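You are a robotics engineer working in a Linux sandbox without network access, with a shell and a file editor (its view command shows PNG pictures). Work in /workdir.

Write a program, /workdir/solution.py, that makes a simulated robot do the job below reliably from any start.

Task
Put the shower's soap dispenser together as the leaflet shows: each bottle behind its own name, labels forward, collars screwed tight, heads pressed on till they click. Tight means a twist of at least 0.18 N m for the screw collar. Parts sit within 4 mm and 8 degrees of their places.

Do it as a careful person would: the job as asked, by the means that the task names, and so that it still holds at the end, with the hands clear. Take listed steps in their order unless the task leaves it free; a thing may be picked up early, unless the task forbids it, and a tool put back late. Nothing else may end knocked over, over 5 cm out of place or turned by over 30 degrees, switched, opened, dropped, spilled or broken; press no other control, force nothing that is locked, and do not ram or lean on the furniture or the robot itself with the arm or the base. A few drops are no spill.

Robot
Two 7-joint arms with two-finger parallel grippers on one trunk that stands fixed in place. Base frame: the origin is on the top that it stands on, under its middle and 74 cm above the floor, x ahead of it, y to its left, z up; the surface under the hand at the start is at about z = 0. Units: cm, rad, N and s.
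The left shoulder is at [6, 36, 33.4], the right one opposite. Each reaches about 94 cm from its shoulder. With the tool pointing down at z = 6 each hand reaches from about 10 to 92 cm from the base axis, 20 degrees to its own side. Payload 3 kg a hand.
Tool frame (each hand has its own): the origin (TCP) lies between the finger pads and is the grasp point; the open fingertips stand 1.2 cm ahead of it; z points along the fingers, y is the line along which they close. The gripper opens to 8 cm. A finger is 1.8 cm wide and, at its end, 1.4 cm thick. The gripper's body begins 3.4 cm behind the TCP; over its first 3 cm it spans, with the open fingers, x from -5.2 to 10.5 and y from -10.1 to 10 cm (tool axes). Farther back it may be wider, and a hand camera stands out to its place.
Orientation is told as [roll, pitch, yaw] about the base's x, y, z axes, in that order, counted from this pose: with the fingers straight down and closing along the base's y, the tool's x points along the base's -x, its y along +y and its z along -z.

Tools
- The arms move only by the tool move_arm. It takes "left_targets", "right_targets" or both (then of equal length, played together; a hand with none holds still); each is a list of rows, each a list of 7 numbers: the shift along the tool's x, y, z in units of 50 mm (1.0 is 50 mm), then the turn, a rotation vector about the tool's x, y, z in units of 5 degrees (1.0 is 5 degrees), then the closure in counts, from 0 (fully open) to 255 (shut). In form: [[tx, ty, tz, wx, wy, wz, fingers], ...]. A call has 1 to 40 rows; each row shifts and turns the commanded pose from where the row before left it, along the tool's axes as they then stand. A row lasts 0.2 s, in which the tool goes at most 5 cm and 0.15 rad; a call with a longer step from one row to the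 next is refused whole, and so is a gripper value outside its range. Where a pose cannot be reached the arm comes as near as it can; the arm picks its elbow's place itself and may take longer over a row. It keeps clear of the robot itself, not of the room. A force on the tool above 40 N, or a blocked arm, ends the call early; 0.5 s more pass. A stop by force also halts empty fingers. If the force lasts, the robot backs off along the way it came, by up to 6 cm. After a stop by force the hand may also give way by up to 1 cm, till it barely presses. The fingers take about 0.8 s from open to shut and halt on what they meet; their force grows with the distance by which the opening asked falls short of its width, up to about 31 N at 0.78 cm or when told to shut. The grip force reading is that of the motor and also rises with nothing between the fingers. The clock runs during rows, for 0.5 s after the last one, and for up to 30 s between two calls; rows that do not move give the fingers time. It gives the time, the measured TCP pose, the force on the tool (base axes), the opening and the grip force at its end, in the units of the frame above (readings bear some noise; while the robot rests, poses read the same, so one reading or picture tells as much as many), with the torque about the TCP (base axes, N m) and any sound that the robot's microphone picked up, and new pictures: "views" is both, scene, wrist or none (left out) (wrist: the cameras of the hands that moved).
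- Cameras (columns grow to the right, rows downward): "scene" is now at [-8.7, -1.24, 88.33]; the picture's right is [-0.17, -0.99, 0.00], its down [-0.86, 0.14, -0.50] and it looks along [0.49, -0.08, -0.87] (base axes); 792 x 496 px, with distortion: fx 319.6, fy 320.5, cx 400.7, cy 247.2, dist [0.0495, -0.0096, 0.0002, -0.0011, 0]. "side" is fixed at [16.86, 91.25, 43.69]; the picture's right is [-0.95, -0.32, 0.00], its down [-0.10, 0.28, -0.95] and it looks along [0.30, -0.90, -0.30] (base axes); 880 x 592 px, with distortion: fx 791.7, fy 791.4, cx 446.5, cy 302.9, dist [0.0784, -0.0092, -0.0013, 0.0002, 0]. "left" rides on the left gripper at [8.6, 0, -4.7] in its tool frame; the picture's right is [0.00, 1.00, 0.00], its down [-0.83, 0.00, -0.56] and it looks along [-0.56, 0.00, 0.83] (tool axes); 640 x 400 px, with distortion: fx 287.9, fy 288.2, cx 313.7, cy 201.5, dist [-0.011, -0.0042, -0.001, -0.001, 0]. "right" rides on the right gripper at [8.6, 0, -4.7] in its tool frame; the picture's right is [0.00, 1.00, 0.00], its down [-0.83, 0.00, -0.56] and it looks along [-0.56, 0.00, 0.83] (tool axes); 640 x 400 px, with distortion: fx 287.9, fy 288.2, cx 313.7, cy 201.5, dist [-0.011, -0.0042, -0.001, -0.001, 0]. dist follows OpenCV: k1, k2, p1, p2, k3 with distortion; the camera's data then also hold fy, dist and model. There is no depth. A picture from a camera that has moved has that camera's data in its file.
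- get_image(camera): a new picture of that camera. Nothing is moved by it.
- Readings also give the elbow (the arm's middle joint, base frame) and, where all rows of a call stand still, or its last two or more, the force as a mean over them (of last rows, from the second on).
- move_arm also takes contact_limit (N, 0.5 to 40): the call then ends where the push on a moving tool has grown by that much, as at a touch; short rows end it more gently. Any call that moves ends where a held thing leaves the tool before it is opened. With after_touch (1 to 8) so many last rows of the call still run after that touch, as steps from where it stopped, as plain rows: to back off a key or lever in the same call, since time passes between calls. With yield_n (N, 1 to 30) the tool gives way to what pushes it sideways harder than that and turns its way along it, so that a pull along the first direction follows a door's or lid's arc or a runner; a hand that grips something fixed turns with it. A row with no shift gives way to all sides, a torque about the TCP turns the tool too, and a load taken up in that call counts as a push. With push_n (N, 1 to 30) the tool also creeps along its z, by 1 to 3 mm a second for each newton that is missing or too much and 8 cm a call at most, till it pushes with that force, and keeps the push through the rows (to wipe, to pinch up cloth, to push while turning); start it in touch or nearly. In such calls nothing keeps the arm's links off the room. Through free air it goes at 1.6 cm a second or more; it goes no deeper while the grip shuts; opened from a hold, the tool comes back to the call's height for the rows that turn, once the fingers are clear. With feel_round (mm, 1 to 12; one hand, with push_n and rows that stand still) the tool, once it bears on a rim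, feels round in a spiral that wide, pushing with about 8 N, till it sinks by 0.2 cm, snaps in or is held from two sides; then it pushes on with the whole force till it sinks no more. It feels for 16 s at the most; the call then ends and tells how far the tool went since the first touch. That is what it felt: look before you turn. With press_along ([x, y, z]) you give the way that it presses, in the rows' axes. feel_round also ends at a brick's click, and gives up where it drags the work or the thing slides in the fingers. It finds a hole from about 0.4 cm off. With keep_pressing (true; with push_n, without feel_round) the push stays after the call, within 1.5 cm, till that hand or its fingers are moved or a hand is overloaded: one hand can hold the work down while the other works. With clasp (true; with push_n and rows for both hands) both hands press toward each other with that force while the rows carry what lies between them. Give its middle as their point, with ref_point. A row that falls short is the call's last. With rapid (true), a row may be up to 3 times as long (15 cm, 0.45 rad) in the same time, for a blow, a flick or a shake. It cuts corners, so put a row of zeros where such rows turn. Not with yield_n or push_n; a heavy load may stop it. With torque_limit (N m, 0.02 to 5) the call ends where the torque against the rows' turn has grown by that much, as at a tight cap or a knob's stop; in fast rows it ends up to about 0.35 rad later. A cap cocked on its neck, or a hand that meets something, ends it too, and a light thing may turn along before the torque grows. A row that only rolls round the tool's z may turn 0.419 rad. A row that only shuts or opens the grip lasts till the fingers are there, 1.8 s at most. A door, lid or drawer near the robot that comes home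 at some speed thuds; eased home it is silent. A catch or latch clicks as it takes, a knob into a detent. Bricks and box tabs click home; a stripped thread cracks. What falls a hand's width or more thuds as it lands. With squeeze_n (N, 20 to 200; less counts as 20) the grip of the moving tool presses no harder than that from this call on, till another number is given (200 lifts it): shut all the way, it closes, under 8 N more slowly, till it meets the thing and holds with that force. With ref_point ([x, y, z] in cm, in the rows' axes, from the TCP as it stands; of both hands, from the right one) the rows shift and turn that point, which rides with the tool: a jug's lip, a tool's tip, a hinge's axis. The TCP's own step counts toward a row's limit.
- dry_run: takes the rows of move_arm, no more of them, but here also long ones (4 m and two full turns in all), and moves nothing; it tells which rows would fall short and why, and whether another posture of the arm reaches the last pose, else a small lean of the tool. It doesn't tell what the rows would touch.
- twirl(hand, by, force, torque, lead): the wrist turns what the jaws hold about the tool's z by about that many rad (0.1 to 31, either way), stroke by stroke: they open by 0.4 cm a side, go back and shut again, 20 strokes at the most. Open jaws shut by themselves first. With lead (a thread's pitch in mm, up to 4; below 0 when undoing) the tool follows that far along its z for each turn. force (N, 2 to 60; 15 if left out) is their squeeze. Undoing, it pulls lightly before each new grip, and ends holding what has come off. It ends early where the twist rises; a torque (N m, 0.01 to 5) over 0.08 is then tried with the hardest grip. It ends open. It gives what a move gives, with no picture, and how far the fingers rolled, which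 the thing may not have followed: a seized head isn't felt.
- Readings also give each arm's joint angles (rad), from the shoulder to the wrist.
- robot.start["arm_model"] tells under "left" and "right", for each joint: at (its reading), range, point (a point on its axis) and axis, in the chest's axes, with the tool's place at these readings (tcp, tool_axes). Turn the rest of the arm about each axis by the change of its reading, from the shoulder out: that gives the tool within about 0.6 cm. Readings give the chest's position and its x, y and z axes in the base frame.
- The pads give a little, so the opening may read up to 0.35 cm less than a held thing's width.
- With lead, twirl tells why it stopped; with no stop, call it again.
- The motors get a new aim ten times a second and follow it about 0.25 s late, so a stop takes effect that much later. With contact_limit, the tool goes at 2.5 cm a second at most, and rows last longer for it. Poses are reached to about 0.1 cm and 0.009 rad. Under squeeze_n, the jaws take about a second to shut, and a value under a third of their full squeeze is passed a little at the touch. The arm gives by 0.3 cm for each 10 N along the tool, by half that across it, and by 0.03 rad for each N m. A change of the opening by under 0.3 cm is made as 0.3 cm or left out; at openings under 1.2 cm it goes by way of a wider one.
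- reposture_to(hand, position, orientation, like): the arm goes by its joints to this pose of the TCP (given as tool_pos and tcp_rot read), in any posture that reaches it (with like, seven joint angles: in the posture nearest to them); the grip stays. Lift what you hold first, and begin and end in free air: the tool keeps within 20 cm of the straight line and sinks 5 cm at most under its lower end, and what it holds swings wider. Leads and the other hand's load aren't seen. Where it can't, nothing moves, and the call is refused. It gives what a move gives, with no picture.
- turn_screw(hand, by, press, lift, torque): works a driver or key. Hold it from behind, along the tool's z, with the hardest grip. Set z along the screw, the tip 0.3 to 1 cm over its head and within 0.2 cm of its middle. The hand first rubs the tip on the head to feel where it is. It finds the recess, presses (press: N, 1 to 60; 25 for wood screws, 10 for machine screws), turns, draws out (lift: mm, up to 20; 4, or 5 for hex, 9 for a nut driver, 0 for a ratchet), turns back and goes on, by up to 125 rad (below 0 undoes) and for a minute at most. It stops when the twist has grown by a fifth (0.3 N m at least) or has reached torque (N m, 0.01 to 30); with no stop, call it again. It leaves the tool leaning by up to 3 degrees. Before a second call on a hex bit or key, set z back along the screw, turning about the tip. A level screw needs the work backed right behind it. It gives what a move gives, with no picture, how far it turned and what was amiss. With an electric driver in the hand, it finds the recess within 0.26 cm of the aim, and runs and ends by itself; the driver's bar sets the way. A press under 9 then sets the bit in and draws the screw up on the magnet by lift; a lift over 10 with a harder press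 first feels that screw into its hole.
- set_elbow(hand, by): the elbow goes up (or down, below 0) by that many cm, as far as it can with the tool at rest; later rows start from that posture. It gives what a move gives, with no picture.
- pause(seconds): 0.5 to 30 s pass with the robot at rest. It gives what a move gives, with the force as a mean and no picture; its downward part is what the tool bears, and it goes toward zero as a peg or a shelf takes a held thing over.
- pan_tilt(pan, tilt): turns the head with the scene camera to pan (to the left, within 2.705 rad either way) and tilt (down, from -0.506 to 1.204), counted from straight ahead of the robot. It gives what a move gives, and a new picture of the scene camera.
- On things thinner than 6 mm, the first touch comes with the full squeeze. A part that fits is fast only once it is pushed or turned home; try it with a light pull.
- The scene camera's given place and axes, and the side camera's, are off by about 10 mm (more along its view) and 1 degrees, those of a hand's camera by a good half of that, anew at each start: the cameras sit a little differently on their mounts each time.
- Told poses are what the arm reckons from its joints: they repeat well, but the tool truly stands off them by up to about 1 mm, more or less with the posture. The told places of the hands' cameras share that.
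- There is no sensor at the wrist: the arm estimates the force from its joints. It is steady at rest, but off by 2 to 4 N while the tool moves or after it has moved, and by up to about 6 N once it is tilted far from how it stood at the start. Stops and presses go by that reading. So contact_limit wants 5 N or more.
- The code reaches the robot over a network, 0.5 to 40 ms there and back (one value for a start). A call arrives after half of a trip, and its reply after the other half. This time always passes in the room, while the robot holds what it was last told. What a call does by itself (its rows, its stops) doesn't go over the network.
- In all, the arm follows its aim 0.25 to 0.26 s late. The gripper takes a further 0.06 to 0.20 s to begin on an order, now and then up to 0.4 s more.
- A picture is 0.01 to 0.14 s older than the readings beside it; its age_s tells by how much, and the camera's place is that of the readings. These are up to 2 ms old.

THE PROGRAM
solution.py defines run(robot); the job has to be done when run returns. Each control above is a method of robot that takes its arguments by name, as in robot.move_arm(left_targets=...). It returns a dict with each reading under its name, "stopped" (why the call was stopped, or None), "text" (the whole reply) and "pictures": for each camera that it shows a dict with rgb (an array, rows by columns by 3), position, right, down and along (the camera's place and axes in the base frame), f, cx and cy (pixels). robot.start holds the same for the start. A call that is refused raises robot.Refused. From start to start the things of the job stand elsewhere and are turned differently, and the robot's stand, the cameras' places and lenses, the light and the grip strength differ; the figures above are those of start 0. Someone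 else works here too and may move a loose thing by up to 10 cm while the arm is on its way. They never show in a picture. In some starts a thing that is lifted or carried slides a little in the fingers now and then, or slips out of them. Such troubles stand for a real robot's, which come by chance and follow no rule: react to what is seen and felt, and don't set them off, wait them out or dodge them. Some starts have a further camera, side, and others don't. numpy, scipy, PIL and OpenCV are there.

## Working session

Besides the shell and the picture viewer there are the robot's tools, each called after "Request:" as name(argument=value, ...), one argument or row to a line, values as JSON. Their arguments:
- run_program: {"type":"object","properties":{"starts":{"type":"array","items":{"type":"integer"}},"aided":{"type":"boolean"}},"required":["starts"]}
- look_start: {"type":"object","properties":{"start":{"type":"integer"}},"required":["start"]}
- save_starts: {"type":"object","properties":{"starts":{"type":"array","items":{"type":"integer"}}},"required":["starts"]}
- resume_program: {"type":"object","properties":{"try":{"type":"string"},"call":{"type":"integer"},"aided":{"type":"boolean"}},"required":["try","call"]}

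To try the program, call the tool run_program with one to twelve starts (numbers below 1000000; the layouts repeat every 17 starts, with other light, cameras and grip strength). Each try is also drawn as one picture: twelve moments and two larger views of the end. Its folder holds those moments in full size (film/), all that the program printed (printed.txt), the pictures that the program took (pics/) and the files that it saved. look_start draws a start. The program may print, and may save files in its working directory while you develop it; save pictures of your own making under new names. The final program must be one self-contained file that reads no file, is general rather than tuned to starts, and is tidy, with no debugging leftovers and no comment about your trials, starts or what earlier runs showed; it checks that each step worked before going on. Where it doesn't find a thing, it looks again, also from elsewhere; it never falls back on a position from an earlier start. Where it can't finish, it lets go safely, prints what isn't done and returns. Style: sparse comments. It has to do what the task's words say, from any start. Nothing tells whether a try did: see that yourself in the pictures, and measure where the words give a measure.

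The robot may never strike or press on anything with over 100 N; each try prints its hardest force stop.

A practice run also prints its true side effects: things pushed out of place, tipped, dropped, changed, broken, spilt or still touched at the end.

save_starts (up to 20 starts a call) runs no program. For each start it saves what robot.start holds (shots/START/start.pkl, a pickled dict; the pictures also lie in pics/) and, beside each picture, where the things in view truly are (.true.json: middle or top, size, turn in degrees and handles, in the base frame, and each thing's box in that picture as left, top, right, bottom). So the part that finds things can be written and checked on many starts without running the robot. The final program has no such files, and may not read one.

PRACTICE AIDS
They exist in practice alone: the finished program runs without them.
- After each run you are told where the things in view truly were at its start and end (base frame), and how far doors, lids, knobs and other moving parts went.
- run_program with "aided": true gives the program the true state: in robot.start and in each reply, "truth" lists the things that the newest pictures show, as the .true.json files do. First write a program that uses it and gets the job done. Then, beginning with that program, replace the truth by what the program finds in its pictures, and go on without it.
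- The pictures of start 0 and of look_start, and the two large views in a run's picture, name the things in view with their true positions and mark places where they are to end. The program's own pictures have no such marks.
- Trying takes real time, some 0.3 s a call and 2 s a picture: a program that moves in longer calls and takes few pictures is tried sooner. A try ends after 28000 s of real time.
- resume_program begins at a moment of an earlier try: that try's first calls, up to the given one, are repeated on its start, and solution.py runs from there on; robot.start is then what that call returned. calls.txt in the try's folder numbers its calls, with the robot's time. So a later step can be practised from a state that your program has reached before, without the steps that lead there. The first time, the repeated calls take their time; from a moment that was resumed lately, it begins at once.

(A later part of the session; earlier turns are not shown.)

```bash
cd /workdir && cat dev/c_vision.py dev/d_scene.py
```

```text
# ---------------------------------------------------------------- seeing

Edges = namedtuple("Edges", "points normals tints")
Found = namedtuple("Found", "pose score seen")
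TURNS = {"tray": 180, "stand": 180, "bottle": 90, "collar": 1, "pump": 1}


def sample(image, pixels):
    flat = pixels.reshape(-1, pixels.shape[-2], 2).astype(np.float32)
    values = cv2.remap(image, flat[..., 0], flat[..., 1], cv2.INTER_LINEAR, borderMode=cv2.BORDER_REPLICATE)
    return values.reshape(pixels.shape[:-1] + image.shape[2:])


def slopes(image, blur):
    """The gradient, levelled off so that a clear edge has a length of nearly one."""
    smooth = cv2.GaussianBlur(image, (0, 0), blur)
    slope = np.dstack([cv2.Sobel(smooth, cv2.CV_32F, 1, 0), cv2.Sobel(smooth, cv2.CV_32F, 0, 1)]) * (0.3 * blur + 0.15)
    return slope / np.sqrt(slope[..., :1] ** 2 + slope[..., 1:] ** 2 + np.float32(0.03))


class View:
    def __init__(self, picture, arm):
        self.arm, self.lens, self.tinted = arm, picture, {}
        self.told = shifted(np.eye(4), picture["position"])
        self.told[:3, :3] = Rotation.from_matrix(np.array([picture[k] for k in ("right", "down", "along")]).T).as_matrix()
        self.rgb = cv2.GaussianBlur(picture["rgb"].astype(np.float32), (0, 0), 0.6)
        self.tool = self.told @ inv(MOUNT)
        self.fingers = [(block, self.tool) for block in fingers(arm.width)]
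        self.free = np.ones(self.rgb.shape[:2], np.float32)
        for block, T in self.fingers:
            cv2.fillConvexPoly(self.free, cv2.convexHull(self.project(carry(T, block.corners)).astype(np.int32)), 0.0)

    @property
    def camera(self):
        return self.told @ self.arm.fix

    def image(self, tint):
        if tint not in self.tinted:
            logs = np.log(self.rgb + 20)
            self.tinted[tint] = np.dstack([logs, logs.min(2), logs.max(2)]) @ np.float32(tint)
        return self.tinted[tint]

    def project(self, points, camera=None):
        seen = carry(inv(self.camera if camera is None else camera), points)
        x, y = np.moveaxis(np.clip(seen[..., :2] / np.maximum(seen[..., 2:], 0.05), -2, 2), -1, 0)
        k1, k2, p1, p2, k3 = self.lens.get("dist", np.zeros(5))
        r = np.minimum(x * x + y * y, 2.5)
        gain = 1 + r * (k1 + r * (k2 + r * k3))
        u = self.lens["f"] * (x * gain + 2 * p1 * x * y + p2 * (r + 2 * x * x)) + self.lens["cx"]
        v = self.lens.get("fy", self.lens["f"]) * (y * gain + 2 * p2 * x * y + p1 * (r + 2 * y * y)) + self.lens["cy"]
        return np.stack([u, v], -1)

    def inside(self, pixels):
        return ((pixels > 4) & (pixels < np.array(self.rgb.shape[1::-1]) - 5)).all(-1)

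    def shows(self, points, solids):
        shown = self.inside(self.project(points))
        if shown.any():
            outside = clearance(points[shown, None], 0.0, solids) > -0.15
            shown[shown] = outside & ~hidden(points[shown], self.camera[:3, 3], solids + self.fingers)
        return shown

    def patch(self, face, xs, zs, solids):
        """The logs of red, green and blue on a face that looks along its -y, if the view shows it."""
        points = carry(face, np.array([(x, 0.0, z) for x in xs for z in zs]))
        shown = self.shows(points, solids)
        if shown.mean() > 0.4 and unit(self.camera[:3, 3] - points.mean(0)) @ -face[:3, 1] > 0.22:
            return np.log(sample(self.rgb, self.project(points[shown])) + 20).mean(0)


def outline(thing, pose, camera, spacing):
    """Points along the thing's edges, in its own frame, and the way out of it in the picture."""
    eye, parts = carry(inv(pose), camera[:3, 3]), [(np.zeros((0, 3)), np.zeros((0, 2)), np.zeros((0, 5)))]
    for block in thing.shape:
        seen = carry(inv(camera) @ pose, block.corners)
        way = eye - block.pose[:3, 3]
        facing = block.solid or (unit(way) @ block.pose[:3, 2] > 0.15 and np.linalg.norm(way) < block.within)
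        if block.tint is None or seen[:, 2].min() < 1 or not facing or block.lying == (abs(pose[2, 2]) > 0.45):
            continue
        flat = seen[:, :2] / seen[:, 2:]
        ring = cv2.convexHull(flat.astype(np.float32), returnPoints=False)[:, 0]
        sides = flat[np.roll(ring, -1)] - flat[ring]
        marks = np.r_[0, np.linalg.norm(sides, axis=1).cumsum()]
        place = np.interp(np.arange(0, 0.999 * marks[-1], max(spacing, marks[-1] / 1500)), marks, np.arange(len(marks)))
        side, part = place.astype(int), place[:, None] % 1
        a, b = ring[side], np.roll(ring, -1)[side]
        near, far = (1 - part) / seen[a, 2:], part / seen[b, 2:]
        points = (near * block.corners[a] + far * block.corners[b]) / (near + far)
        normals = unit(sides[side, ::-1] * [1, -1])
        if block.lying and block.solid:  # the near face mirrors the table, and only the band round it stands out
            points[np.abs(points[:, 2] - np.clip(eye[2], 0, 2 * block.half[2])) < 1e-3, :2] *= -1
        others = [(other, np.eye(4)) for other in thing.shape if other.solid and other is not block]
        keep = ~hidden(points, eye, others, 0.03)
        if block.solid:
            keep &= ~hidden(points, 2 * points - eye, [solid for solid in others if solid[0].tint == block.tint], -0.05)
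        parts.append((points[keep], normals[keep], np.tile(block.tint, (keep.sum(), 1))))
    return Edges(*map(np.vstack, zip(*parts)))


def edges_in(view, thing, pose, solids):
    edges = outline(thing, pose, view.camera, 0.011)
    shown = view.shows(carry(pose, edges.points), solids)
    return Edges(*(column[shown] for column in edges))


def by_tint(edges):
    return [(tint, (edges.tints == tint).all(1)) for tint in set(map(tuple, edges.tints.tolist()))]


def measure(view, edges, pixels):
    """How far out from each pixel the edge truly lies, and how clear it is."""
    steps = np.arange(-4.5, 4.6, 0.5)
    probes = pixels[:, None] + steps[:, None] * edges.normals[:, None]
    levels = np.zeros(probes.shape[:2])
    for tint, some in by_tint(edges):
        levels[some] = sample(view.image(tint), probes[some])
    colours = sample(view.rgb, probes)
    clear = np.clip((levels[:, :-4] - levels[:, 4:]) / 0.09 - 0.15, 0, 1)
    steep = np.linalg.norm(colours[:, :-4] - colours[:, 4:], axis=2)
    peaks = (steep[:, 1:-1] >= steep[:, :-2]) & (steep[:, 1:-1] > steep[:, 2:])
    merit = peaks * (clear * np.sqrt(steep) * np.exp(-steps[2:-2] ** 2 / 10))[:, 1:-1]
    each, best = np.arange(len(pixels)), merit.argmax(1) + 1
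    before, at, after = (steep[each, best + k] for k in (-1, 0, 1))
    shift = np.clip(0.25 * (after - before) / np.maximum(2 * at - before - after, 1e-6), -0.25, 0.25)
    return steps[best + 2] + shift, clear[each, best] * (merit.max(1) > 0)


class Match:
    """A thing's edges in one view, and how they move with each way in which its pose is free."""

    def __init__(self, view, thing, pose, solids, pivots, freedoms):
        self.view, self.edges = view, edges_in(view, thing, pose, solids)
        points = carry(pose, self.edges.points)
        self.pixels = view.project(points)
        pivots = np.broadcast_to(pivots, (len(freedoms), 4, 4))
        nudged = [view.project(carry(T @ twist(way / 100) @ inv(T), points)) for T, way in zip(pivots, freedoms)]
        self.moves = 100 * (np.stack(nudged, -1) - self.pixels[..., None])
        self.across = np.einsum("nd,ndk->nk", self.edges.normals, self.moves)

    def scores(self, trials, blur, every):
        total = np.zeros(len(trials))
        for tint, some in by_tint(self.edges):
            some = np.flatnonzero(some)[::every]
            pixels = self.pixels[some] + np.einsum("ndk,tk->tnd", self.moves[some], trials, optimize=True)
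            total -= np.einsum("tnd,nd->t", sample(slopes(self.view.image(tint), blur), pixels), self.edges.normals[some])
        return total * every


def fit(thing, views, solids, guess, doubt, pivot=None):
    """The pose near the guess at which the thing's edges meet those in the views.

    doubt tells how far off the guess may be, along (cm) and about (degrees) the pivot's axes."""
    pivot = thing.pivot(guess) if pivot is None else pivot
    freedoms = np.diag(np.r_[doubt[:3], np.radians(doubt[3:])])[np.flatnonzero(doubt)]
    amount, reach, rounds = np.zeros(len(freedoms)), np.inf, 0
    while True:
        pose = pivot @ twist(amount @ freedoms) @ inv(pivot) @ guess
        matches = [Match(view, thing, pose, solids, pivot @ twist(amount @ freedoms), freedoms) for view in views]
        matches = [match for match in matches if len(match.pixels) > 5]
        if not matches:
            return Found(guess, 0.0, 0)
        across = np.vstack([match.across for match in matches])
        _, spread, axes = np.linalg.svd(across / np.sqrt(len(across)), full_matrices=False)
        spans = np.minimum(1.2 * spread, reach)
        if spans.max() > 1.6:
            step = next(s for s in 1.1 ** np.arange(80) if np.prod(2 * np.round(spans / s) + 1) < 2500)
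            grid = [np.arange(-n, n + 1) * step for n in np.round(spans / step)]
            trials = np.array(list(product(*grid))) / np.maximum(spread, 1e-6) @ axes
            every = len(across) // 130 + 1
            scores = sum(match.scores(trials, np.clip(0.55 * step, 0.8, 9), every) for match in matches) / len(across)
            amount = amount + trials[(scores - 0.04 * ((amount + trials) ** 2).sum(1)).argmax()]
            reach = min(1.3 * step, 0.6 * spans.max())
            continue
        offsets, clear = map(np.concatenate, zip(*(measure(m.view, m.edges, m.pixels) for m in matches)))
        if rounds == 4:
            return Found(pose, (clear * np.exp(-(offsets / 1.6) ** 4)).mean(), len(offsets))
        change = np.zeros(len(amount))
        for scale in (1.5, 0.8, 0.6):
            weights = clear / (1 + ((offsets - across @ change) / scale) ** 2) * 2 / max(len(offsets), 15)
            normal = across.T @ (weights[:, None] * across) + np.eye(len(amount))
            change = np.linalg.solve(normal, across.T @ (weights * offsets) - amount)
        amount, reach, rounds = amount + change, 0.0, rounds + 1


def scan(thing, views, region, lie):
    """Poses on the table, lying so, at which the views show something like the thing's upper edges."""
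    radius = np.linalg.norm(carry(lie, thing.skin)[:, :2], axis=1).max()
    cell = float(np.clip(radius / 22, 0.22, 1.0))
    edges = outline(thing, lie, frame(z=70.0, roll=180), max(radius / 400, 0.005))
    points, normals = carry(lie, edges.points), np.c_[edges.normals * [1, -1], np.zeros(len(edges.normals))]
    pad = int(radius / cell) + 3
    xs, ys = (np.arange(low - pad * cell, high + pad * cell, cell) for low, high in (region[:2], region[2:]))
    ground, shape = np.stack(np.meshgrid(xs, ys, 0.0), -1)[:, :, 0], (len(ys) - 2 * pad, len(xs) - 2 * pad)
    keys, layers = [(tuple(tint), round(z / cell) * cell) for tint, z in zip(edges.tints.tolist(), points[:, 2])], {}
    for tint, z in set(keys):
        total, count = 0.0, 0.0
        for view in views:
            pixels, grain = view.project(ground + z * UP), cell * view.lens["f"] / view.camera[2, 3]
            flat = sample(cv2.GaussianBlur(view.image(tint), (0, 0), 0.4 * grain), pixels)
            shown = view.inside(pixels) * sample(view.free, pixels)
            total, count = total + np.moveaxis(slopes(flat, 1.0), 2, 0) * shown, count + shown
        layers[tint, z] = np.ascontiguousarray(total / np.maximum(count, 1), np.float32)
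    turns = TURNS.get(thing.kind, 360) if abs(lie[2, 2]) > 0.999 else 360
    best, best_yaw = np.zeros(shape, np.float32), np.zeros(shape)
    for yaw in np.arange(0, turns, np.degrees(2.2 * cell / radius)):
        total, cells = np.zeros(shape, np.float32), np.round(carry(frame(yaw=yaw), points) / cell).astype(int) + pad
        for key, (i, j, _), (nx, ny, _) in zip(keys, cells, np.float32(carry(frame(yaw=yaw), normals))):
            layer = layers[key][:, j:j + shape[0], i:i + shape[1]]
            total -= nx * layer[0] + ny * layer[1]
        best_yaw[total > best], best = yaw, np.maximum(best, total)
    peaks = np.argwhere((best == maximum_filter(best, int(2.0 / cell) | 1)) & (best > 0.12 * len(keys)))
    return [(best[j, i] / len(keys), frame(xs[i + pad], ys[j + pad], 0.0, best_yaw[j, i]) @ lie) for j, i in peaks]


def calibrate(rig, thing, views):
    """Find how each hand's camera truly sits on its mount, from many views of one thing."""
    doubts = np.r_[np.tile(np.repeat([2.0, 0.04], 3), 2), np.tile(np.repeat([0.06, 0.002], 3), len(views)), 2.0, 2.0, 0.05]
    freedoms, solids, parts = np.vstack([-np.eye(6), np.eye(6)[[0, 1, 5]]]), rig.solids(thing), []
    for index, view in enumerate(views):
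        found = fit(thing, [view], solids, thing.pose, (2, 2, 0, 0, 0, 4))
        found = fit(thing, [view], solids, found.pose, (0.5, 0.5, 1, 2, 2, 2))
        if found.score > 0.55 and found.seen > 20:
            match = Match(view, thing, found.pose, solids, 6 * [view.camera] + 3 * [thing.pose], freedoms)
            offsets, clear = measure(view, match.edges, match.pixels)
            misses = match.pixels - view.project(carry(thing.pose, match.edges.points))
            rates, mount, own = np.zeros((len(clear), len(doubts))), 6 * rig.arms.index(view.arm), 12 + 6 * index
            rates[:, np.r_[mount:mount + 6, own:own + 6, -3:0]] = match.across[:, np.r_[:6, :9]]
            parts.append((rates, offsets + (misses * match.edges.normals).sum(1), clear * min(1, 30 / len(clear))))
    if parts:
        (rates, misses, weights), x = map(np.concatenate, zip(*parts)), np.zeros(len(doubts))
        for scale in (30, 3, 1, 0.7, 0.7):
            trust = weights / (1 + ((misses - rates @ x) / scale) ** 2)
            x = np.linalg.solve(rates.T @ (trust[:, None] * rates) + np.diag(doubts ** -2), rates.T @ (trust * misses))
        for arm, change in zip(rig.arms, x[:12].reshape(2, 6)):
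            arm.fix = arm.fix @ twist(change)
        thing.set(thing.pose @ twist(x[-3:] @ freedoms[6:]))


# ---------------------------------------------------------------- keeping track of the things

# The score from which a fit is believed, and how far off a first guess of the turn may be.
SURE = {"caddy": 0.55, "leaflet": 0.5, "stand": 0.5, "tray": 0.55, "bottle": 0.6, "pump": 0.5, "collar": 0.7, "head": 0.62}
SWING = {"caddy": 4, "leaflet": 5, "stand": 5, "tray": 5, "bottle": 12, "pump": 0, "collar": 0, "head": 20}
HUES = np.array([(-0.6, 1.2, -0.6), (0.35, -0.1, -0.25), (-0.6, -0.2, 0.8)])
SPOTS = [(22, 20), (48, 20), (22, -20), (48, -20)]
MORE_SPOTS = [(35, 0), (18, 0), (55, 0), (35, 38), (35, -38), (58, 38), (58, -38), (20, -45), (20, 45)]
ROUND = np.arange(0, 360, 30)


def sure(thing, pose):
    return SURE[thing.kind] - 0.2 * (thing.kind == "collar" and abs(pose[2, 2]) < 0.45)


def around(pose, reach):
    x, y = pose[:2, 3]
    return max(x - reach, TABLE[0]), min(x + reach, TABLE[1]), max(y - reach, TABLE[2]), min(y + reach, TABLE[3])


class Scene:
    def __init__(self, rig):
        self.rig, self.faced, self.decoys = rig, set(), []
        self.caddy, self.leaflet, self.stand, self.tray = map(Thing, ("caddy", "leaflet", "stand", "tray"))
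        self.bottles = {colour: Thing("bottle", colour) for colour in COLOURS}
        self.pumps, self.collars, self.heads = ([Thing(kind) for _ in WELLS] for kind in ("pump", "collar", "head"))
        rig.things = [self.caddy, self.leaflet, self.stand, *self.bottles.values(), self.tray,
                      *self.pumps, *self.collars, *self.heads]

    def lost(self):
        return [thing for thing in self.rig.things if thing.place is None]

    def peer(self, target, distance, yaws, leans, arm=None, extra=0.0):
        """A view of the target, by the hand that holds something or else by the one that is out."""
        arms = [arm for arm in self.rig.arms if arm.load] or ([arm] if arm else self.rig.arms)
        for arm in sorted(arms, key=lambda arm: np.linalg.norm(arm.pose[:3, 3] - target)):
            if arm.visit(vantages(target, distance, yaws, leans), extra):
                if not arm.load and arm.closure:
                    arm.grip(8.0)
                return [arm.look()]
        return []

    def overlook(self, spot, distance=48.0):
        return self.peer(np.r_[spot, 0.0], distance, ROUND, (34, 20))

    def vacant(self, thing, poses):
        """Which of these poses nothing else takes up. A bottle is unmistakable, and may have pushed small things aside."""
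        core = thing.skin + 0.5 * (thing.skin.mean(0) - thing.skin)
        points = carry_all(np.array(poses), np.vstack([core, thing.shape[0].pose[:3, 3]]))
        but = [other for other in self.rig.things if other.base is thing or thing.colour and other.kind in LIFT]
        return clearance(points, 0.0, self.rig.solids(thing, *but)) > -0.2

    def borne(self, thing, pose):
        """Whether the thing would stay at that pose: flat on the table, or in touch with something."""
        flat = abs(np.sin(np.radians(2 * tilt_of(pose)))) < 0.45 and abs(thing.floor(pose)) < 0.6
        return flat or clearance(carry(pose, thing.skin)[None], 0.0, self.rig.solids(thing))[0] < 0.8

    def right_colour(self, thing, pose, views):
        if not thing.colour:
            return True
        faces = [pose @ frame(z=10.4, roll=-90)] + [pose @ frame(z=1.6, yaw=yaw) @ frame(y=-2.5) for yaw in (0, 90, 180, 270)]
        patches = [view.patch(face, (-1.8, 1.8), (-1.0, 0.0, 1.0), self.rig.solids(thing)) for face in faces for view in views]
        patches = [patch for patch in patches if patch is not None]
        return bool(patches) and list(COLOURS)[(HUES @ np.median(patches, 0)).argmax()] == thing.colour

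    def place(self, thing, views, guess, play):
        swing = SWING[thing.kind] or 10 * (tilt_of(guess) > 12)
        return fit(thing, views, self.rig.solids(thing), guess, (play, play, 0, 0, 0, swing * min(play, 1)))

    def candidates(self, thing, views, region, count, fallen=False):
        """The places in the region that look most like the thing, the best first."""
        lies = thing.lies() if fallen else [np.eye(4)]
        lies += [raised(lie, CADDY_TOP) for lie in lies if fallen and abs(np.sin(np.radians(2 * tilt_of(lie)))) < 0.2]
        guesses = thing.haunts * fallen
        for lie in lies:
            poses = [pose for _, pose in sorted(scan(thing, views, region, lie), key=lambda peak: -peak[0])[:150]]
            poses = [pose for pose in poses if all(apart(pose, decoy)[0] > 2.5 for decoy in self.decoys)]
            guesses += [pose for pose, free in zip(poses, self.vacant(thing, poses)) if free][:count] if poses else []
        fits = [self.place(thing, views, pose, 3.0 if thing is self.leaflet else 1.0) for pose in guesses]
        for found in sorted(fits, key=lambda found: -found.score * found.seen ** 0.15)[:5 * fallen]:
            free = fit(thing, views, self.rig.solids(thing), found.pose, (0.7, 0.7, 1.5, 12, 12, 8))
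            fits.append(free._replace(score=free.score - 0.06))
        fits = [found for found in fits if found.score > sure(thing, found.pose) and found.seen > 15 and self.borne(thing, found.pose)]
        return sorted(fits, key=lambda found: -found.score * found.seen ** 0.15)

    def search(self, views, things, region=TABLE, fallen=False):
        """Give a pose to each of these lost things that the views show."""
        for name in dict.fromkeys(thing.name for thing in things if fallen or thing.kind != "pump"):
            like = [thing for thing in things if thing.name == name]
            for found in self.candidates(like[0], views, region, 3 if fallen else 4 + 2 * len(like), fallen):
                if like and self.vacant(like[0], [found.pose])[0] and self.right_colour(like[0], found.pose, views):
                    self.faced.discard(like[0])
                    like.pop(0).set(found.pose)

    def survey(self):
        rig, views = self.rig, []
        for arm in rig.arms:
            arm.surface()
        for spot in SPOTS:
            views += self.peer(np.r_[spot, 0.0], 48.0, [0], [34], rig.arms[spot[1] < 0]) or self.overlook(spot)
        for spot in MORE_SPOTS:
            fits = [found for view in views for found in self.candidates(self.caddy, [view], TABLE, 2) if found.seen > 100]
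            if fits:
                self.caddy.set(max(fits, key=lambda found: found.score * found.seen ** 0.5).pose)
                break
            views += self.overlook(spot)
        else:
            raise Stuck("the caddy is nowhere to be seen")
        calibrate(rig, self.caddy, views)
        self.search(views, [self.leaflet])
        distance, front = 30.0 if self.leaflet.pose is not None else 40.0, yaw_of(self.caddy.pose) + 90
        offsets = np.arange(-45, 46, 15)
        for arm, yaw in product(rig.arms[::-1], (120, 0, -120)):
            views += self.peer(self.caddy.pose[:3, 3] + 3.6 * UP, distance, front + yaw + offsets, (0, 15), arm,
                               np.repeat((offsets / 30) ** 2, 2))
        calibrate(rig, self.caddy, views)
        self.leaflet.set(None)
        self.search(views, self.lost())
        for pump, hole in zip(self.pumps, HOLES):
            pump.base, pump.place = self.stand, hole
        self.recover(views)
        for arm, yaw in product(rig.arms, (60, -60)):
            views += self.peer(self.caddy.pose[:3, 3] + 3.6 * UP, 15.0, front + yaw + 2 * offsets, (0, 15), arm,
                               np.repeat((offsets / 30) ** 2, 2))
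        calibrate(rig, self.caddy, views)
        self.order = self.read_names(views)
        return views

    def examine(self, thing, pose):
        """Look from several sides at where a thing seems to lie. It is lost unless these views show it."""
        middle, distance, views = thing.pivot(pose), 17 + np.ptp(thing.corners, axis=0).max(), []
        for yaws in np.reshape(ROUND, (3, 4)):
            views += (self.peer(middle[:3, 3], distance, yaws, (0, 15, 30))
                      or self.peer(middle[:3, 3], distance + 9, yaws, (0, 15, 30)))
        thing.set(None)
        thing.haunts = thing.haunts[:2] + [pose]
        if views:
            self.search(views, [thing], around(middle, 8), fallen=True)
            self.review(views[-1], middle[:3, 3], thing)
        if thing.pose is None:
            thing.haunts.pop()
            self.decoys.append(pose)

    def recover(self, views=()):
        """Look for what is lost: first where it was last seen, then all over the table."""
        views, last_seen = list(views), self.rig.last_seen
        for thing in self.lost():
            if thing in last_seen and thing.floor(last_seen[thing]) < 2:
                self.examine(thing, last_seen[thing])
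        self.decoys = []
        spots = [(last_seen[thing][:2, 3] + aside, 38.0) for thing in self.lost() if thing in last_seen
                 for aside in ((0, 0), (-7, 12), (-7, -12), (12, 0))]
        for spot, distance in spots + [(spot, 42.0) for spot in MORE_SPOTS + SPOTS]:
            if not self.lost():
                break
            fresh = self.overlook(spot, distance) or self.overlook(spot, distance + 12)
            views += fresh
            for some in (fresh, views[-4:]) if fresh else ():
                self.search(some, [thing for thing in self.lost() if thing not in last_seen])
            for thing in [thing for thing in self.lost() if thing in last_seen and fresh]:
                self.search(views[-2:], [thing], around(fresh[0].camera, 36), fallen=True)
                if thing.pose is not None:
                    self.examine(thing, thing.pose)
        self.decoys = []
        if self.lost() == [self.leaflet]:
            self.rig.things.remove(self.leaflet)
        if self.lost():
            raise Stuck(f"the {self.lost()[0].name} is nowhere to be seen")

    def read_names(self, views):
        """The colours of the caddy's name plates, from its left to its right."""
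        caddy, fresh = self.caddy, views
        for offset in (0, 35, -35, 60, -60, None):
            totals = dict.fromkeys(permutations(range(3)), 0.0)
            for view in fresh:
                plates = [view.patch(caddy.pose @ frame(x, -6.5), np.linspace(-2.8, 2.8, 15), (1.2, 1.6, 2.0, 2.4),
                                     self.rig.solids()) for x, _ in WELLS]
                for order in totals if all(plate is not None for plate in plates) else ():
                    totals[order] += sum(HUES[hue] @ plate for hue, plate in zip(order, plates))
            second, best = sorted(totals, key=totals.get)[-2:]
            if totals[best] > totals[second] + 0.1:
                return [list(COLOURS)[hue] for hue in best]
            if offset is not None:
                fresh = self.front_view(2.0, offset)
        raise Stuck("the names on the caddy cannot be read")

    def label_scores(self, bottle, views):
        """For each face, how clearly it bears a label's outline; nan if it is not seen."""
        scores, label, solids = np.full(4, np.nan), Thing("label", bottle.colour), self.rig.solids()
        for side, view in product(range(4), views):
            turned = bottle.pose @ frame(yaw=90 * side)
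            if unit(carry(inv(turned @ label.shape[0].pose), view.camera[:3, 3]))[2] > 0.25:
                found = fit(label, [view], solids, turned, (0.15, 0.15, 0, 0, 0, 1.5))
                scores[side] = np.fmax(scores[side], found.score) if found.seen > 13 else scores[side]
        return scores

    def face(self, bottle, views=()):
        """Turn a standing bottle's frame so that its front is the face with the label; False if that is not seen."""
        if bottle in self.faced or bottle.fallen:
            return bottle in self.faced
        scores = self.label_scores(bottle, views)
        for steep, side in product((False, True), (0, 2, 1, 3)):
            if not scores[side] < 0.4 and not (scores > 0.6).any():
                turned = bottle.pose @ frame(yaw=90 * side)
                yaws = yaw_of(turned) + 90 + np.array([0, 20, -20, 40, -40])
                fresh = (self.overlook(carry(turned, np.array([0, -14.0, 0]))[:2], 36.0) if steep
                         else self.peer(bottle.pose[:3, 3] + 5 * UP, 28.0, yaws, (0, 12)))
                for view in fresh:
                    self.confirm(bottle, view)
                scores = np.fmax(scores, self.label_scores(bottle, fresh))
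        if (scores > 0.6).any() or (scores < 0.4).sum() == 3:
            bottle.set(bottle.pose @ frame(yaw=90 * np.nan_to_num(scores, nan=0.5).argmax()), bottle.base)
            self.faced.add(bottle)
        return bottle in self.faced

    def front_view(self, height, offset=0):
        yaws = yaw_of(self.caddy.pose) + 90 + offset + np.array([0, 15, -15, 30, -30])
        return self.peer(carry(self.caddy.pose, np.array([0, -3.0, height])), 32.0, yaws, (0, 12, -12))

    def share_shown(self, thing, view):
        edges = outline(thing, thing.pose, view.camera, 0.02)
        shown = view.shows(carry(thing.pose, edges.points), self.rig.solids(thing))
        return shown.mean() if len(shown) else 0.0

    def follow(self, thing, view):
        """Bring a loose thing's pose up to date. False if it has been moved, or is lost."""
        was, found = thing.pose, self.place(thing, [view], thing.pose, 0.6)
        if found.score < 0.75 and thing.kind != "pump" and not thing.fallen:
            rivals = [rival for rival in self.candidates(thing, [view], around(was, 13), 3)
                      if rival.score > max(found.score + 0.1, 0.7) and rival.seen > found.seen / 2
                      and self.right_colour(thing, rival.pose, [view])]
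            if rivals and np.linalg.norm(rivals[0].pose[:3, 3] - was[:3, 3]) > 0.7:
                self.faced.discard(thing)
                thing.set(rivals[0].pose)
                return False
        if found.score < sure(thing, was) - 0.15:
            self.rig.lose(thing)
            return False
        thing.set(found.pose, thing.base)
        return True

    def confirm(self, thing, view, share=0.25):
        if self.share_shown(thing, view) > share and not self.follow(thing, view):
            raise Slipped(f"the {thing.name} is not where it was")

    def review(self, view, spot, *but):
        """Check the loose things near a spot; True if they all are where they were."""
        loose = [thing for thing in self.rig.things if thing.base is None and thing not in (self.leaflet, *self.lost(), *but)]
        near = [thing for thing in loose if np.linalg.norm(carry(thing.pose, thing.skin)[:, :2] - spot[:2], axis=1).min() < 22]
        return all([self.follow(thing, view) for thing in near if self.share_shown(thing, view) > 0.6])
```

```bash
cd /workdir && sed -n 1,200p dev/b_motion.py
```

```text
# ---------------------------------------------------------------- moving

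MOUNT = frame(8.57, 0.0, -4.81, pitch=-34.23) @ frame(yaw=90)
TOUCH, GIVE = 6.0, 0.03
HEIGHTS = {"leaflet": 27.0, "bottle": 13.5, "tray": 6.0, "collar": 6.0, "head": 6.0}
SEEDS = [(0.0, 0.0), (0.7, 0.0), (-0.7, 0.0), (0.0, 1.3), (0.0, -1.3)]


class Stuck(Exception):
    """The job cannot go on."""


class Slipped(Exception):
    """A step has failed, and has to be begun again."""


def crowding(gap):
    return np.where(gap > 0, 1 / (np.abs(gap) + 0.3) - 0.3, np.inf)


def vantages(target, distance, yaws, leans):
    """Tool poses from which the hand's camera looks at the target."""
    poses = np.array([pointing(0, 0, 0, yaw, lean) for yaw, lean in product(yaws, leans)])
    cameras = poses @ MOUNT
    return shifted(poses, np.asarray(target) - distance * cameras[:, :3, 2] - cameras[:, :3, 3])


class Rig:
    """The robot, its latest readings and what is known of the room."""

    def __init__(self, robot):
        self.robot, self.reading, self.things, self.last_seen, self.clicks = robot, robot.start, [], {}, 0
        self.arms = [Arm(self, "left", 1), Arm(self, "right", -1)]

    def call(self, control, **arguments):
        reply = getattr(self.robot, control)(**arguments)
        if "left_tool_pos" in reply:
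            self.reading = reply
        self.clicks += "snap" in str(reply.get("heard"))
        return reply

    def solids(self, *but):
        fixed = [(block, np.eye(4)) for block in FIXTURES]
        return fixed + [solid for thing in self.things if thing not in but for solid in thing.solids()]

    def lose(self, thing):
        self.last_seen[thing] = thing.pose
        thing.set(None)

    def unknown_height(self):
        """How high the things may reach whose places are not known."""
        return max([HEIGHTS.get(thing.kind, 18.6) for thing in self.things if thing.pose is None], default=0.0)

    def obstacles(self, *but):
        height = self.unknown_height()
        return self.solids(*but) + [(Block(84, 125, 0, height, x=40), np.eye(4))] * (height > 0)

    def other(self, arm):
        return self.arms[arm is self.arms[0]]


class Arm:
    def __init__(self, rig, name, side):
        self.rig, self.name, self.chain = rig, name, Chain(rig.robot.start, name)
        self.closure, self.setbacks = 0, []
        self.load, self.load_width, self.fix = None, 0.0, np.eye(4)
        self.home = pointing(20.0, side * 88.0, 45.0, side * 75.0)
        self.home_posture = self.chain.solve(self.home[None], self.chain.guess(self.home[None]))[0][0]

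    def read(self, key):
        return self.rig.reading[f"{self.name}_{key}"]

    @property
    def pose(self):
        roll, pitch, yaw = np.degrees(self.read("tcp_rot"))
        return frame(*self.read("tool_pos"), yaw, pitch, roll) @ DOWN

    @property
    def joints(self):
        return np.array(self.read("joint angles"))

    @property
    def width(self):
        return self.read("width")

    def hand_gaps(self, poses, width, solids, loaded=False):
        blocks = PALM + fingers(width)
        skin = [PALM_SKIN] + [block.skin(0.9) for block in fingers(width)]
        if loaded and self.load:
            skin.append(carry(self.load.place, self.load.skin))
        hand = carry_all(poses, np.vstack(skin))
        tips = carry_all(inv(poses), [carry(T @ block.pose, block.half * UP) for block, T in solids])
        return np.min([clearance(hand, 0.0, solids), 10 * (hand[..., 2].min(1) - 0.1),
                       clearance(tips, 0.0, [(block, np.eye(4)) for block in blocks])], 0)

    def arm_gaps(self, postures, solids, other_posture):
        balls, radii = self.chain.balls(postures)
        own, own_radii = self.chain.balls(postures, whole=True)
        theirs, their_radii = self.rig.other(self).chain.balls(other_posture[None], whole=True)
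        to_other = np.linalg.norm(own[:, :, None] - theirs, axis=-1) - own_radii[:, None] - their_radii
        return np.min([clearance(balls, radii, solids), to_other.min((1, 2)) - 3, (balls[..., 2] - radii).min(1)], 0)

    def aloft(self, T, height):
        """Poses taken up to that height, and toward where the arm is at ease."""
        rise = np.maximum(height - T[..., 2, 3:], 0.0)
        way = (T[..., :3, 3] - 12 * T[..., :3, 2] - self.chain.points[0]) * [1, 1, 0]
        radius = np.linalg.norm(way, axis=-1, keepdims=True)
        return shifted(T, rise * UP + unit(way) * np.clip(np.clip(radius, 36, 66) - radius, -rise / 2, rise / 2))

    def rate(self, poses, width, solids, rise=0.0, height=0.0, least=0.2):
        """The cost of each pose, reached from a height and straight down at last, and the posture to start in."""
        near = raised(poses, rise)
        top, parked = self.aloft(near, height), self.rig.other(self).home_posture
        path = [raised(poses, z) for z in np.linspace(0, rise, int(np.ceil(rise / 3.5)) + 1)]
        path += [near + f * (top - near) for f in (0.3, 0.65, 1.0) if (top != near).any()]
        room = np.where(np.linalg.norm(poses[:, :3, 3] - self.chain.points[1], axis=1) < 97, least + 3.0, 0.0)
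        for stage in path:
            ok = room > least
            if ok.any():
                room[ok] = np.minimum(room[ok], self.hand_gaps(stage[ok], width, solids))
        costs, postures = np.full(len(poses), np.inf), np.zeros((len(poses), 7))
        for seed in SEEDS:
            left = np.flatnonzero((room > least) & (costs > 0.8))
            if len(left):
                q, cost, gap = self.chain.guess(poses[left], *seed), 0.0, least + 3.0
                for stage, rounds in ((poses, 22), (near, 8), (top, 8)):
                    q, strain = self.chain.solve(stage[left], q, rounds)
                    cost, gap = cost + strain / 2, np.minimum(gap, self.arm_gaps(q, solids, parked))
                cost = cost + crowding(gap - least)
                better = cost < costs[left] - 0.05
                costs[left[better]], postures[left[better]] = cost[better], q[better]
        for failed in self.setbacks:
            costs += 6 * np.exp(-((poses - failed)[:, :3] ** 2 * [2, 2, 2, 0.05]).sum((1, 2)))
        return costs + crowding(room - least), postures

    def rows(self, path):
        steps = inv(path[:-1]) @ path[1:]
        turns = Rotation.from_matrix(steps[:, :3, :3]).as_rotvec(degrees=True)
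        return [[*row, self.closure] for row in (np.c_[steps[:, :3, 3], turns] / 5).tolist()]

    def send(self, rows, **options):
        return self.rig.call("move_arm", **{f"{self.name}_targets": rows}, **options)

    def still(self, count):
        return count * [[0.0] * 6 + [self.closure]]

    def look(self):
        reply = self.send(self.still(2), views="wrist")
        self.check_load()
        return View(reply["pictures"][self.name], self)

    def arrive(self, goal, reply):
        self.check_load(reply)
        distance, angle = apart(goal, self.pose)
        return not reply["stopped"] and distance < 0.7 and angle < 3

    def check_load(self, reply=None):
        if self.load and (self.width < self.load_width / 2 or reply and "left the tool" in str(reply["stopped"])):
            thing, self.load = self.load, None
            self.rig.lose(thing)
            self.grip(self.load_width + RELEASE)
            raise Slipped(f"the {thing.name} has slipped out of the {self.name} hand")

    def line(self, goal, step=4.0, **options):
        rows = self.rows(between(self.pose, goal, step))
        for first in range(0, len(rows), 40):
            reply = self.send(rows[first:first + 40], **options)
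            if reply["stopped"]:
                break
        return self.arrive(goal, reply)

    def rise(self, height, step=3.0):
        return self.line(raised(self.pose, height), step)

    def lower(self, depth, step=0.5):
        """Go down gently; True if nothing was met."""
        return self.line(raised(self.pose, -depth), step, contact_limit=TOUCH)

    def push(self, depth):
        """Aim that much lower, whatever is met."""
        self.check_load(self.send(self.rows(between(self.pose, raised(self.pose, -depth), 0.2))))

    def can_reach(self, *goals):
        rows = [row for a, b in zip((self.pose, *goals), goals) for row in self.rows(between(a, b, 4.0))]
        if len(rows) > 40:
            rows = self.rows(np.array([self.pose, *goals]))
        return "fall short" not in self.rig.call("dry_run", **{f"{self.name}_targets": rows})["text"]

    def grip(self, width):
        self.closure = int(round(np.clip(255 * (1 - width / 8.0), 0, 255)))
        self.send(self.still(1))

    def route(self, goal, posture, lowest):
        """The lowest clear way: straight up, across by the joints, straight down."""
        solids, other, routes = self.rig.obstacles(self.load), self.rig.other(self).joints, []
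        for height in [height for height in (0, 14, 18, 22, 26, 30, 35, 40, 46) if height >= lowest] + [52]:
            ends = np.array([self.aloft(self.pose, height), self.aloft(goal, height)])
            (first, last), strain = self.chain.solve(ends, np.array([self.joints, posture]))
```

```bash
cd /workdir && cat dev/e_job.py
```

```text
# ---------------------------------------------------------------- the job

# How far a thing may turn and sag in the fingers, and the turns in which it fits its seat.
SPIN = {"tray": 0.7, "bottle": 0.7, "pump": 0, "collar": 0, "head": 6}
SAG = {"tray": 3.0, "bottle": 0.8, "pump": 0.8, "collar": 0.4, "head": 0.4}
FITS = {"tray": (0, 180), "bottle": (0,), "head": (0,), "pump": ANY_TURN, "collar": ANY_TURN}
RING = np.array([np.zeros(2)] + [frame(yaw=yaw)[:2, 0] for yaw in (0, 180, 60, 240, 120, 300)])
PROBES = np.vstack([0.15 * RING, 0.3 * RING])
TRIES = 4


def level(tool):
    """The level frame at the tool whose y is the fingers' closing line and whose x points to the camera."""
    return frame(*tool[:3, 3], yaw_of(tool @ frame(yaw=90)) + 90)


class Job:
    def __init__(self, robot):
        self.rig = Rig(robot)
        self.scene, self.planner = Scene(self.rig), Planner(self.rig)
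        self.caddy, self.taken_as, self.task = self.scene.caddy, None, "finding the things"

    def persist(self, step, *arguments):
        """Begin a step anew till it has worked."""
        for _ in range(3 * TRIES):
            try:
                self.scene.recover()
                return step(*arguments)
            except Slipped as trouble:
                print(trouble)
                for arm in self.rig.arms:
                    arm.back_off()
        raise Stuck("it fails again and again")

    def take(self, thing, plan):
        arm, scene, lift, fallen = plan.arm, self.scene, LIFT[thing.kind], thing.fallen

        def tool(height):
            return raised(thing.pose @ plan.grasp, height)

        arm.setbacks.append(tool(0.0))
        arm.travel(arm.aloft(tool(lift), HOVER), plan.posture)
        if not arm.can_reach(tool(lift), tool(0.0)):
            raise Slipped(f"the {arm.name} hand does not reach the {thing.name} that way")
        view = arm.look()
        if not scene.review(view, thing.pose[:3, 3], thing):
            raise Slipped(f"something near the {thing.name} has been moved")
        scene.confirm(thing, view)
        arm.grip(plan.width + WIDEN)
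        there = arm.line(tool(lift), 3.0) and arm.line(tool(3.0), 3.0)
        if there:
            scene.confirm(thing, arm.look())
        if not (there and arm.line(tool(2.6), 1.0) and arm.lower(arm.pose[2, 3] - tool(0.0)[2, 3])):
            raise Slipped(f"the {arm.name} hand met something on its way to the {thing.name}")
        arm.grip(0.0)
        if abs(arm.width - plan.width + 0.1) > 0.35:
            arm.grip(plan.width + WIDEN)
            raise Slipped(f"the {arm.name} hand missed the {thing.name}")
        closing = arm.pose[:3, 1]
        thing.set(shifted(thing.pose, (arm.pose - tool(0.0))[:3, 3] @ closing * closing), arm)
        arm.load, arm.load_width, self.taken_as = thing, arm.width, thing.place
        arm.setbacks.pop()
        arm.rise(lift, 1.5)
        if fallen:
            arm.rise(np.ptp(thing.skin[:, 2]) / 2, 1.5)
            self.see_hold(arm, arm.look(), swung=True)

    def see_hold(self, arm, view, swung=False):
        """Find how the thing sits in the fingers: as it was taken, unless it has clearly slid. True if it has tilted."""
        thing, solids, pivot, taken = arm.load, self.rig.solids(arm.load), level(arm.pose), arm.pose @ self.taken_as

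        def turned(angle, play, sag):
            guess = pivot @ frame(pitch=angle) @ inv(pivot) @ taken
            return fit(thing, [view], solids, guess, (play, 0.3, play, 0.4, sag, SPIN[thing.kind]), pivot)

        found = firm = turned(0, 0.35, SAG[thing.kind])
        if swung or firm.score < 0.5:
            rivals = [turned(angle, 0.8, 6) for angle in range(-84, 85, 12)]
            best = max(rivals, key=lambda rival: rival.score * rival.seen ** 0.3)
            if best.seen > firm.seen / 2 and best.score > (firm.score + 0.05 if swung else max(firm.score + 0.15, 0.6)):
                found = best
        if found.score > 0.4:
            sunk = (taken - found.pose)[2, 3]
            slid = found is not firm or swung or abs(sunk) > 0.25
            thing.set(found.pose if slid or thing.kind == "tray" else raised(found.pose, sunk), arm)
            self.taken_as = thing.place if slid else self.taken_as
        return found is not firm and tilt_of(inv(taken) @ found.pose) > 6

    def see_part(self, part, view):
        """Find where a part on the caddy stands within its play."""
        found = fit(part, [view], self.rig.solids(part), part.pose, (0.25, 0.25, 0, 0, 0, 0))
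        if found.score > 0.45 and found.seen > 10:
            part.set(found.pose, self.caddy)

    def bring(self, arm, seats, base, under):
        """Bring the held thing over the easiest of these seats, and say where that is as the hand's camera sees it."""
        thing, entry, solids = arm.load, ENTRY[arm.load.kind] if base else 2.5, self.rig.solids(arm.load)
        rise, (seats, extra) = max(entry, RETREAT), map(np.array, zip(*seats))
        goals = base.pose @ seats if base else seats
        tools = goals @ inv(thing.place)
        costs, postures = arm.rate(tools, arm.load_width + RELEASE, solids, rise, HOVER, least=0.1)
        for i in np.flatnonzero(np.isfinite(costs)) if base else ():
            costs[i] += 3 * hidden(carry(goals[i], thing.skin)[::3], (raised(tools[i], entry) @ MOUNT)[:3, 3], solids).mean() ** 2
        best = (costs + extra + 0.12 * np.abs(postures - arm.joints).sum(1)).argmin()
        if not np.isfinite(costs[best]):
            raise Slipped(f"the {arm.name} hand cannot bring the {thing.name} to its place")
        arm.setbacks.append(tools[best])
        arm.travel(arm.aloft(raised(tools[best], rise), HOVER), postures[best])
        goal = goals[best]
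        for height in (rise, entry, entry)[:3 if base else 2]:
            view = arm.look()
            if self.see_hold(arm, view) and base:
                raise Slipped(f"the {thing.name} has tilted in the fingers")
            if not self.scene.review(view, goal[:3, 3], self.caddy):
                raise Slipped(f"something near the place of the {thing.name} has been moved")
            if base:
                self.scene.confirm(base, view, 0.15)
                goal = base.pose @ seats[best]
            if under:
                self.see_part(under, view)
                goal = shifted(goal, (under.pose - goal)[:3, 3] * [1, 1, 0])
            if not arm.line(raised(goal, height) @ inv(thing.place), 2.0):
                raise Slipped(f"the {thing.name} met something over its place")
        return goal

    def seat(self, arm, goal, slack):
        """Lower the held thing; where it rests on a rim, lift it a little and try beside. The pose at which it went in."""
        thing, heights = arm.load, []
        for aside in PROBES:
            there = shifted(goal, level(arm.pose)[:3, :2] @ aside)
            height = thing.pose[2, 3] - goal[2, 3]
            if heights:
                arm.line(raised(there, height) @ inv(thing.place), 1.0)
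            if height < 1.8 or arm.lower(height - 1.2):
                arm.lower(thing.pose[2, 3] - goal[2, 3] + slack / 2, 0.2)
            tilted = self.see_hold(arm, arm.look())
            height, ends = thing.pose[2, 3] - goal[2, 3], (carry(thing.pose, thing.skin) - carry(goal, thing.skin))[:, 2]
            heights.append(height)
            lowest = height < max(heights) - 0.12 or len(heights) > len(RING) and height < min(heights) + 0.06
            if height < (max(slack, 0.35) if lowest else slack) and np.abs(ends).max() < slack + 0.3:
                return there
            arm.rise(0.8, 1.0)
            if tilted:
                break
        raise Slipped(f"the {thing.name} does not go into its place")

    def press(self, arm, clicks):
        """Push a head down till one more click is heard. One that has not entered does not give at all."""
        rest, top, force = arm.read("contact_force")[2], arm.pose[2, 3], 0.0
        for _ in range(10):
            gives = arm.pose[2, 3] < top - 0.06
            if self.rig.clicks > clicks or force > (29 if gives else 13) or arm.load.pose[2, 3] < HEAD_END - 0.5:
                break
            arm.push(0.25)
            force = arm.read("contact_force")[2] - rest
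        arm.push(-GIVE * force)
        return self.rig.clicks > clicks

    def clings(self, arm):
        """Lift a head off its pump; True, and down again, if the bottle has come up with it."""
        bottle = min(self.scene.bottles.values(), key=lambda bottle: apart(bottle.pose, arm.load.pose)[0])
        arm.rise(max(HEAD_START + 2.0 - arm.load.pose[2, 3], 0.0), 1.0)
        view, solids = arm.look(), self.rig.solids(*[thing for thing in self.rig.things if thing.base is self.caddy])
        up, down = (fit(bottle, [view], solids, raised(bottle.pose, z), (0.2, 0.2, z / 3, 1, 1, 1)) for z in (2.0, 0.0))
        if up.score < max(down.score + 0.15, 0.45) or up.pose[2, 3] < BOTTLE_Z + 0.7:
            return False
        arm.lower(2.4, 0.2)
        return True

    def put(self, arm, seats, base=None, under=None):
        """True if the held thing is at one of the seats and let go, False if it is still held."""
        thing, clicks, goal = arm.load, self.rig.clicks, None
        snaps = base and thing.kind == "head"
        try:
            self.scene.recover()
            goal = self.bring(arm, seats, base, under)
            if snaps:
                self.seat(arm, raised(goal, HEAD_START - HEAD_END), 0.13)
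                if not self.press(arm, clicks):
                    raise Slipped("a head does not click")
            else:
                goal = self.seat(arm, goal, 0.25 if base else 0.7)
        except Slipped as trouble:
            if not arm.load:
                raise
            print(trouble)
            if not (snaps and goal is not None and self.clings(arm)):
                arm.back_off()
                return False
            if not self.press(arm, clicks):
                self.release(arm, goal, base)
                raise Stuck("a head has jammed") from trouble
        arm.setbacks.pop()
        self.release(arm, goal, base)
        return True

    def release(self, arm, goal, base):
        thing, arm.load = arm.load, None
        thing.set(goal, base)
        arm.grip(arm.load_width + RELEASE)
        arm.rise(RETREAT)

    def set_down(self, arm, stop=None):
        """Put the held thing on a free spot, as upright as it can be, or a pump in a free hole of its stand."""
        thing, stand = arm.load, self.scene.stand
        taken = [pump.place[0, 3] for pump in self.scene.pumps if pump.base is stand]
        holes = [(hole @ frame(yaw=yaw), 0.0) for hole in HOLES for yaw in ANY_TURN if all(abs(hole[0, 3] - x) > 2 for x in taken)]
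        if thing.kind == "pump" and self.put(arm, holes, stand):
            return
        for _ in range(TRIES):
            rests = self.planner.rests(thing, stop)
            if rests and self.put(arm, rests):
                break
        else:
            raise Stuck(f"the {thing.name} cannot be put down")
        if tilt_of(thing.pose) > 1 or thing.pose[2, 3] > 0.5:
            self.rig.lose(thing)
        else:
            thing.set(raised(thing.pose, -thing.pose[2, 3]))
            self.scene.confirm(thing, arm.look())

    def inspect(self, arm, part):
        """How a part that has been let go is seen to sit."""
        view, solids, spin = arm.look(), self.rig.solids(part), SPIN[part.kind] * 2
        held = fit(part, [view], solids, part.pose, (0.2, 0.2, 0.05, 0.5, 0.5, spin))
        free = fit(part, [view], solids, part.pose, (0.5, 0.5, 1.0, 4, 4, spin))
        return free if free.score > held.score + 0.15 else held

    def mount(self, things, seat, under):
        """Put one of these like things at its seat on the caddy, and give it back."""
        goal, loose = self.caddy.pose @ seat, [thing for thing in things if thing.base is not self.caddy]
        loose = [thing for thing in loose if apart(thing.pose, goal)[0] < 3] or loose
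        known = not things[0].colour or self.scene.face(things[0])
        thing, plan = self.planner.plan(loose, goal if known else None)
        arm, thing.haunts = plan.arm, [thing.pose, goal]
        self.take(thing, plan)
        seats = [(seat @ frame(yaw=yaw), 0.0) for yaw in FITS[thing.kind]]
        tries = plan.direct * (1 if thing.kind == "head" else TRIES)
        if not any(self.put(arm, seats, self.caddy, under) for _ in range(tries)):
            self.set_down(arm, plan.stop)
            raise Slipped(f"the {thing.name} has been put down, to be taken anew")
        found = self.inspect(arm, thing)
        off = (found.pose - thing.pose)[:3, 3]
        if thing.kind == "head":
            self.straighten(arm, thing, found)
        elif found.score < 0.25 or max(np.hypot(*off[:2]), off[2]) > 0.6 or tilt_of(found.pose) > 7:
            thing.set(found.pose) if found.score > 0.45 else self.rig.lose(thing)
            raise Slipped(f"the {thing.name} does not sit in its place")
        return thing

    def straighten(self, arm, head, found):
        """Turn a head that sits askew, with the hand that has just let go of it."""
        askew = yaw_of(inv(head.pose) @ found.pose)
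        if found.score > 0.5 and abs(askew) > 4.5 and arm.lower(RETREAT):
            arm.grip(0.0)
            arm.line(head.pose @ frame(yaw=-askew) @ inv(head.pose) @ arm.pose, torque_limit=0.2)
            arm.grip(arm.load_width + RELEASE)
            arm.rise(RETREAT)
            self.inspect(arm, head)

    def grip_collar(self, collar):
        """Set a hand round a collar, along its axis, with room for the wrist to turn."""
        tools, plans = np.array([pointing(*collar.pose[:2, 3], COLLAR_START + 2.3, yaw) for yaw in ANY_TURN]), []
        for arm in self.rig.arms:
            costs, postures = arm.rate(tools, 4.6, self.rig.solids(collar), RETREAT, HOVER, least=0.1)
            costs = costs + 0.3 * np.abs(postures[:, 6] + 0.8) + 0.1 * np.abs(postures - arm.joints).sum(1)
            plans.append((costs.min(), arm, tools[costs.argmin()], postures[costs.argmin()]))
        cost, arm, tool, posture = min(plans, key=lambda plan: plan[0])
        if not np.isfinite(cost):
            raise Stuck("no hand reaches the collar from above")
        arm.setbacks.append(tool)
        arm.travel(raised(tool, RETREAT), posture)
        arm.grip(4.6)
        for _ in range(2):
            view = arm.look()
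            self.scene.confirm(self.caddy, view, 0.15)
            self.see_part(collar, view)
            tool = shifted(tool, (collar.pose - tool)[:3, 3] * [1, 1, 0])
            there = arm.line(raised(tool, 3.5), 2.0)
        if not (there and arm.lower(arm.pose[2, 3] - tool[2, 3])):
            raise Slipped(f"the {arm.name} hand met something on its way to the collar")
        arm.setbacks.pop()
        return arm

    def twirl(self, arm, by, **options):
        reply = self.rig.call("twirl", hand=arm.name, by=by, lead=10 * THREAD_LEAD * np.sign(by), force=20, **options)
        arm.closure = int(255 * (1 - arm.width / 8))
        return abs(reply["fingers rolled"]), "twist" in str(reply["stopped"])

    def screw(self, collar):
        arm, rolled = self.grip_collar(collar), 0.0
        for by, torque in [(21.0, 0.25)] + 4 * [(3.0, 0.25)] + 4 * [(3.0, 0.21)]:
            if arm.pose[2, 3] < COLLAR_END + 2.3:
                arm.rise(COLLAR_END + 2.4 - arm.pose[2, 3])
            more, tight = self.twirl(arm, by, torque=torque)
            rolled += more
            if tight:
                break
        collar.set(raised(collar.pose, COLLAR_END - collar.pose[2, 3]), self.caddy)
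        arm.rise(RETREAT)
        down = self.inspect(arm, collar).pose[2, 3] < COLLAR_END + 0.45
        if tight and not down and rolled < 15 and arm.lower(RETREAT):
            self.twirl(arm, -rolled - 2)
            arm.grip(4.6)
            collar.set(raised(collar.pose, COLLAR_START - COLLAR_END), self.caddy)
        if not (tight and (down or rolled > 15)):
            raise Slipped("a collar is not down and tight")

    def fit_on(self, things, x, y, z, under=None):
        self.task = f"putting the {things[0].name} in its place, and what comes after it"
        return self.persist(self.mount, things, frame(x, y, z), under)

    def fit_bottles(self):
        """Stand each bottle behind its name, and once more if its front is then seen to be bare."""
        scene = self.scene
        bottles = [scene.bottles[colour] for colour in scene.order]
        for _ in range(TRIES):
            for bottle, well in zip(bottles, WELLS):
                if bottle.base is not self.caddy:
                    self.fit_on([bottle], *well, BOTTLE_Z)
            views = scene.front_view(7.0)
            wrong = [bottle for bottle in bottles if scene.label_scores(bottle, views)[0] < 0.3]
            if not wrong:
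                return bottles
            for bottle in wrong:
                scene.faced.discard(bottle)
                bottle.set(bottle.pose)
        raise Stuck("a label does not face forward")

    def run(self):
        scene = self.scene
        views = scene.survey()
        self.persist(lambda: [scene.face(bottle, views) for bottle in scene.bottles.values()])
        self.fit_on([scene.tray], 0.0, SLOT_Y, TRAY_Z)
        bottles = self.fit_bottles()
        pumps = [self.fit_on(scene.pumps, *well, PUMP_Z, bottle) for well, bottle in zip(WELLS, bottles)]
        for well, bottle in zip(WELLS, bottles):
            collar = self.fit_on(scene.collars, *well, COLLAR_START, bottle)
            self.task = "screwing the collars tight, and what comes after it"
            self.persist(self.screw, collar)
        for well, pump in zip(WELLS, pumps):
            self.fit_on(scene.heads, *well, HEAD_END, pump)

    def leave(self):
        """Let go of what is still held, and take the hands away."""
        for arm in self.rig.arms:
            for step in (self.set_down, self.lay_down, Arm.back_off, Arm.park):
                try:
                    if arm.load or step in (Arm.back_off, Arm.park):
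                        step(arm)
                except (Stuck, Slipped, self.rig.robot.Refused) as trouble:
                    print(trouble)

    def lay_down(self, arm):
        arm.lower(arm.load.floor(arm.load.pose) + 1.0)
        self.release(arm, arm.load.pose, None)


def run(robot):
    job = Job(robot)
    try:
        job.run()
    except (Stuck, Slipped, robot.Refused) as trouble:
        print(f"Not done: {job.task}; {trouble}")
    job.leave()
```

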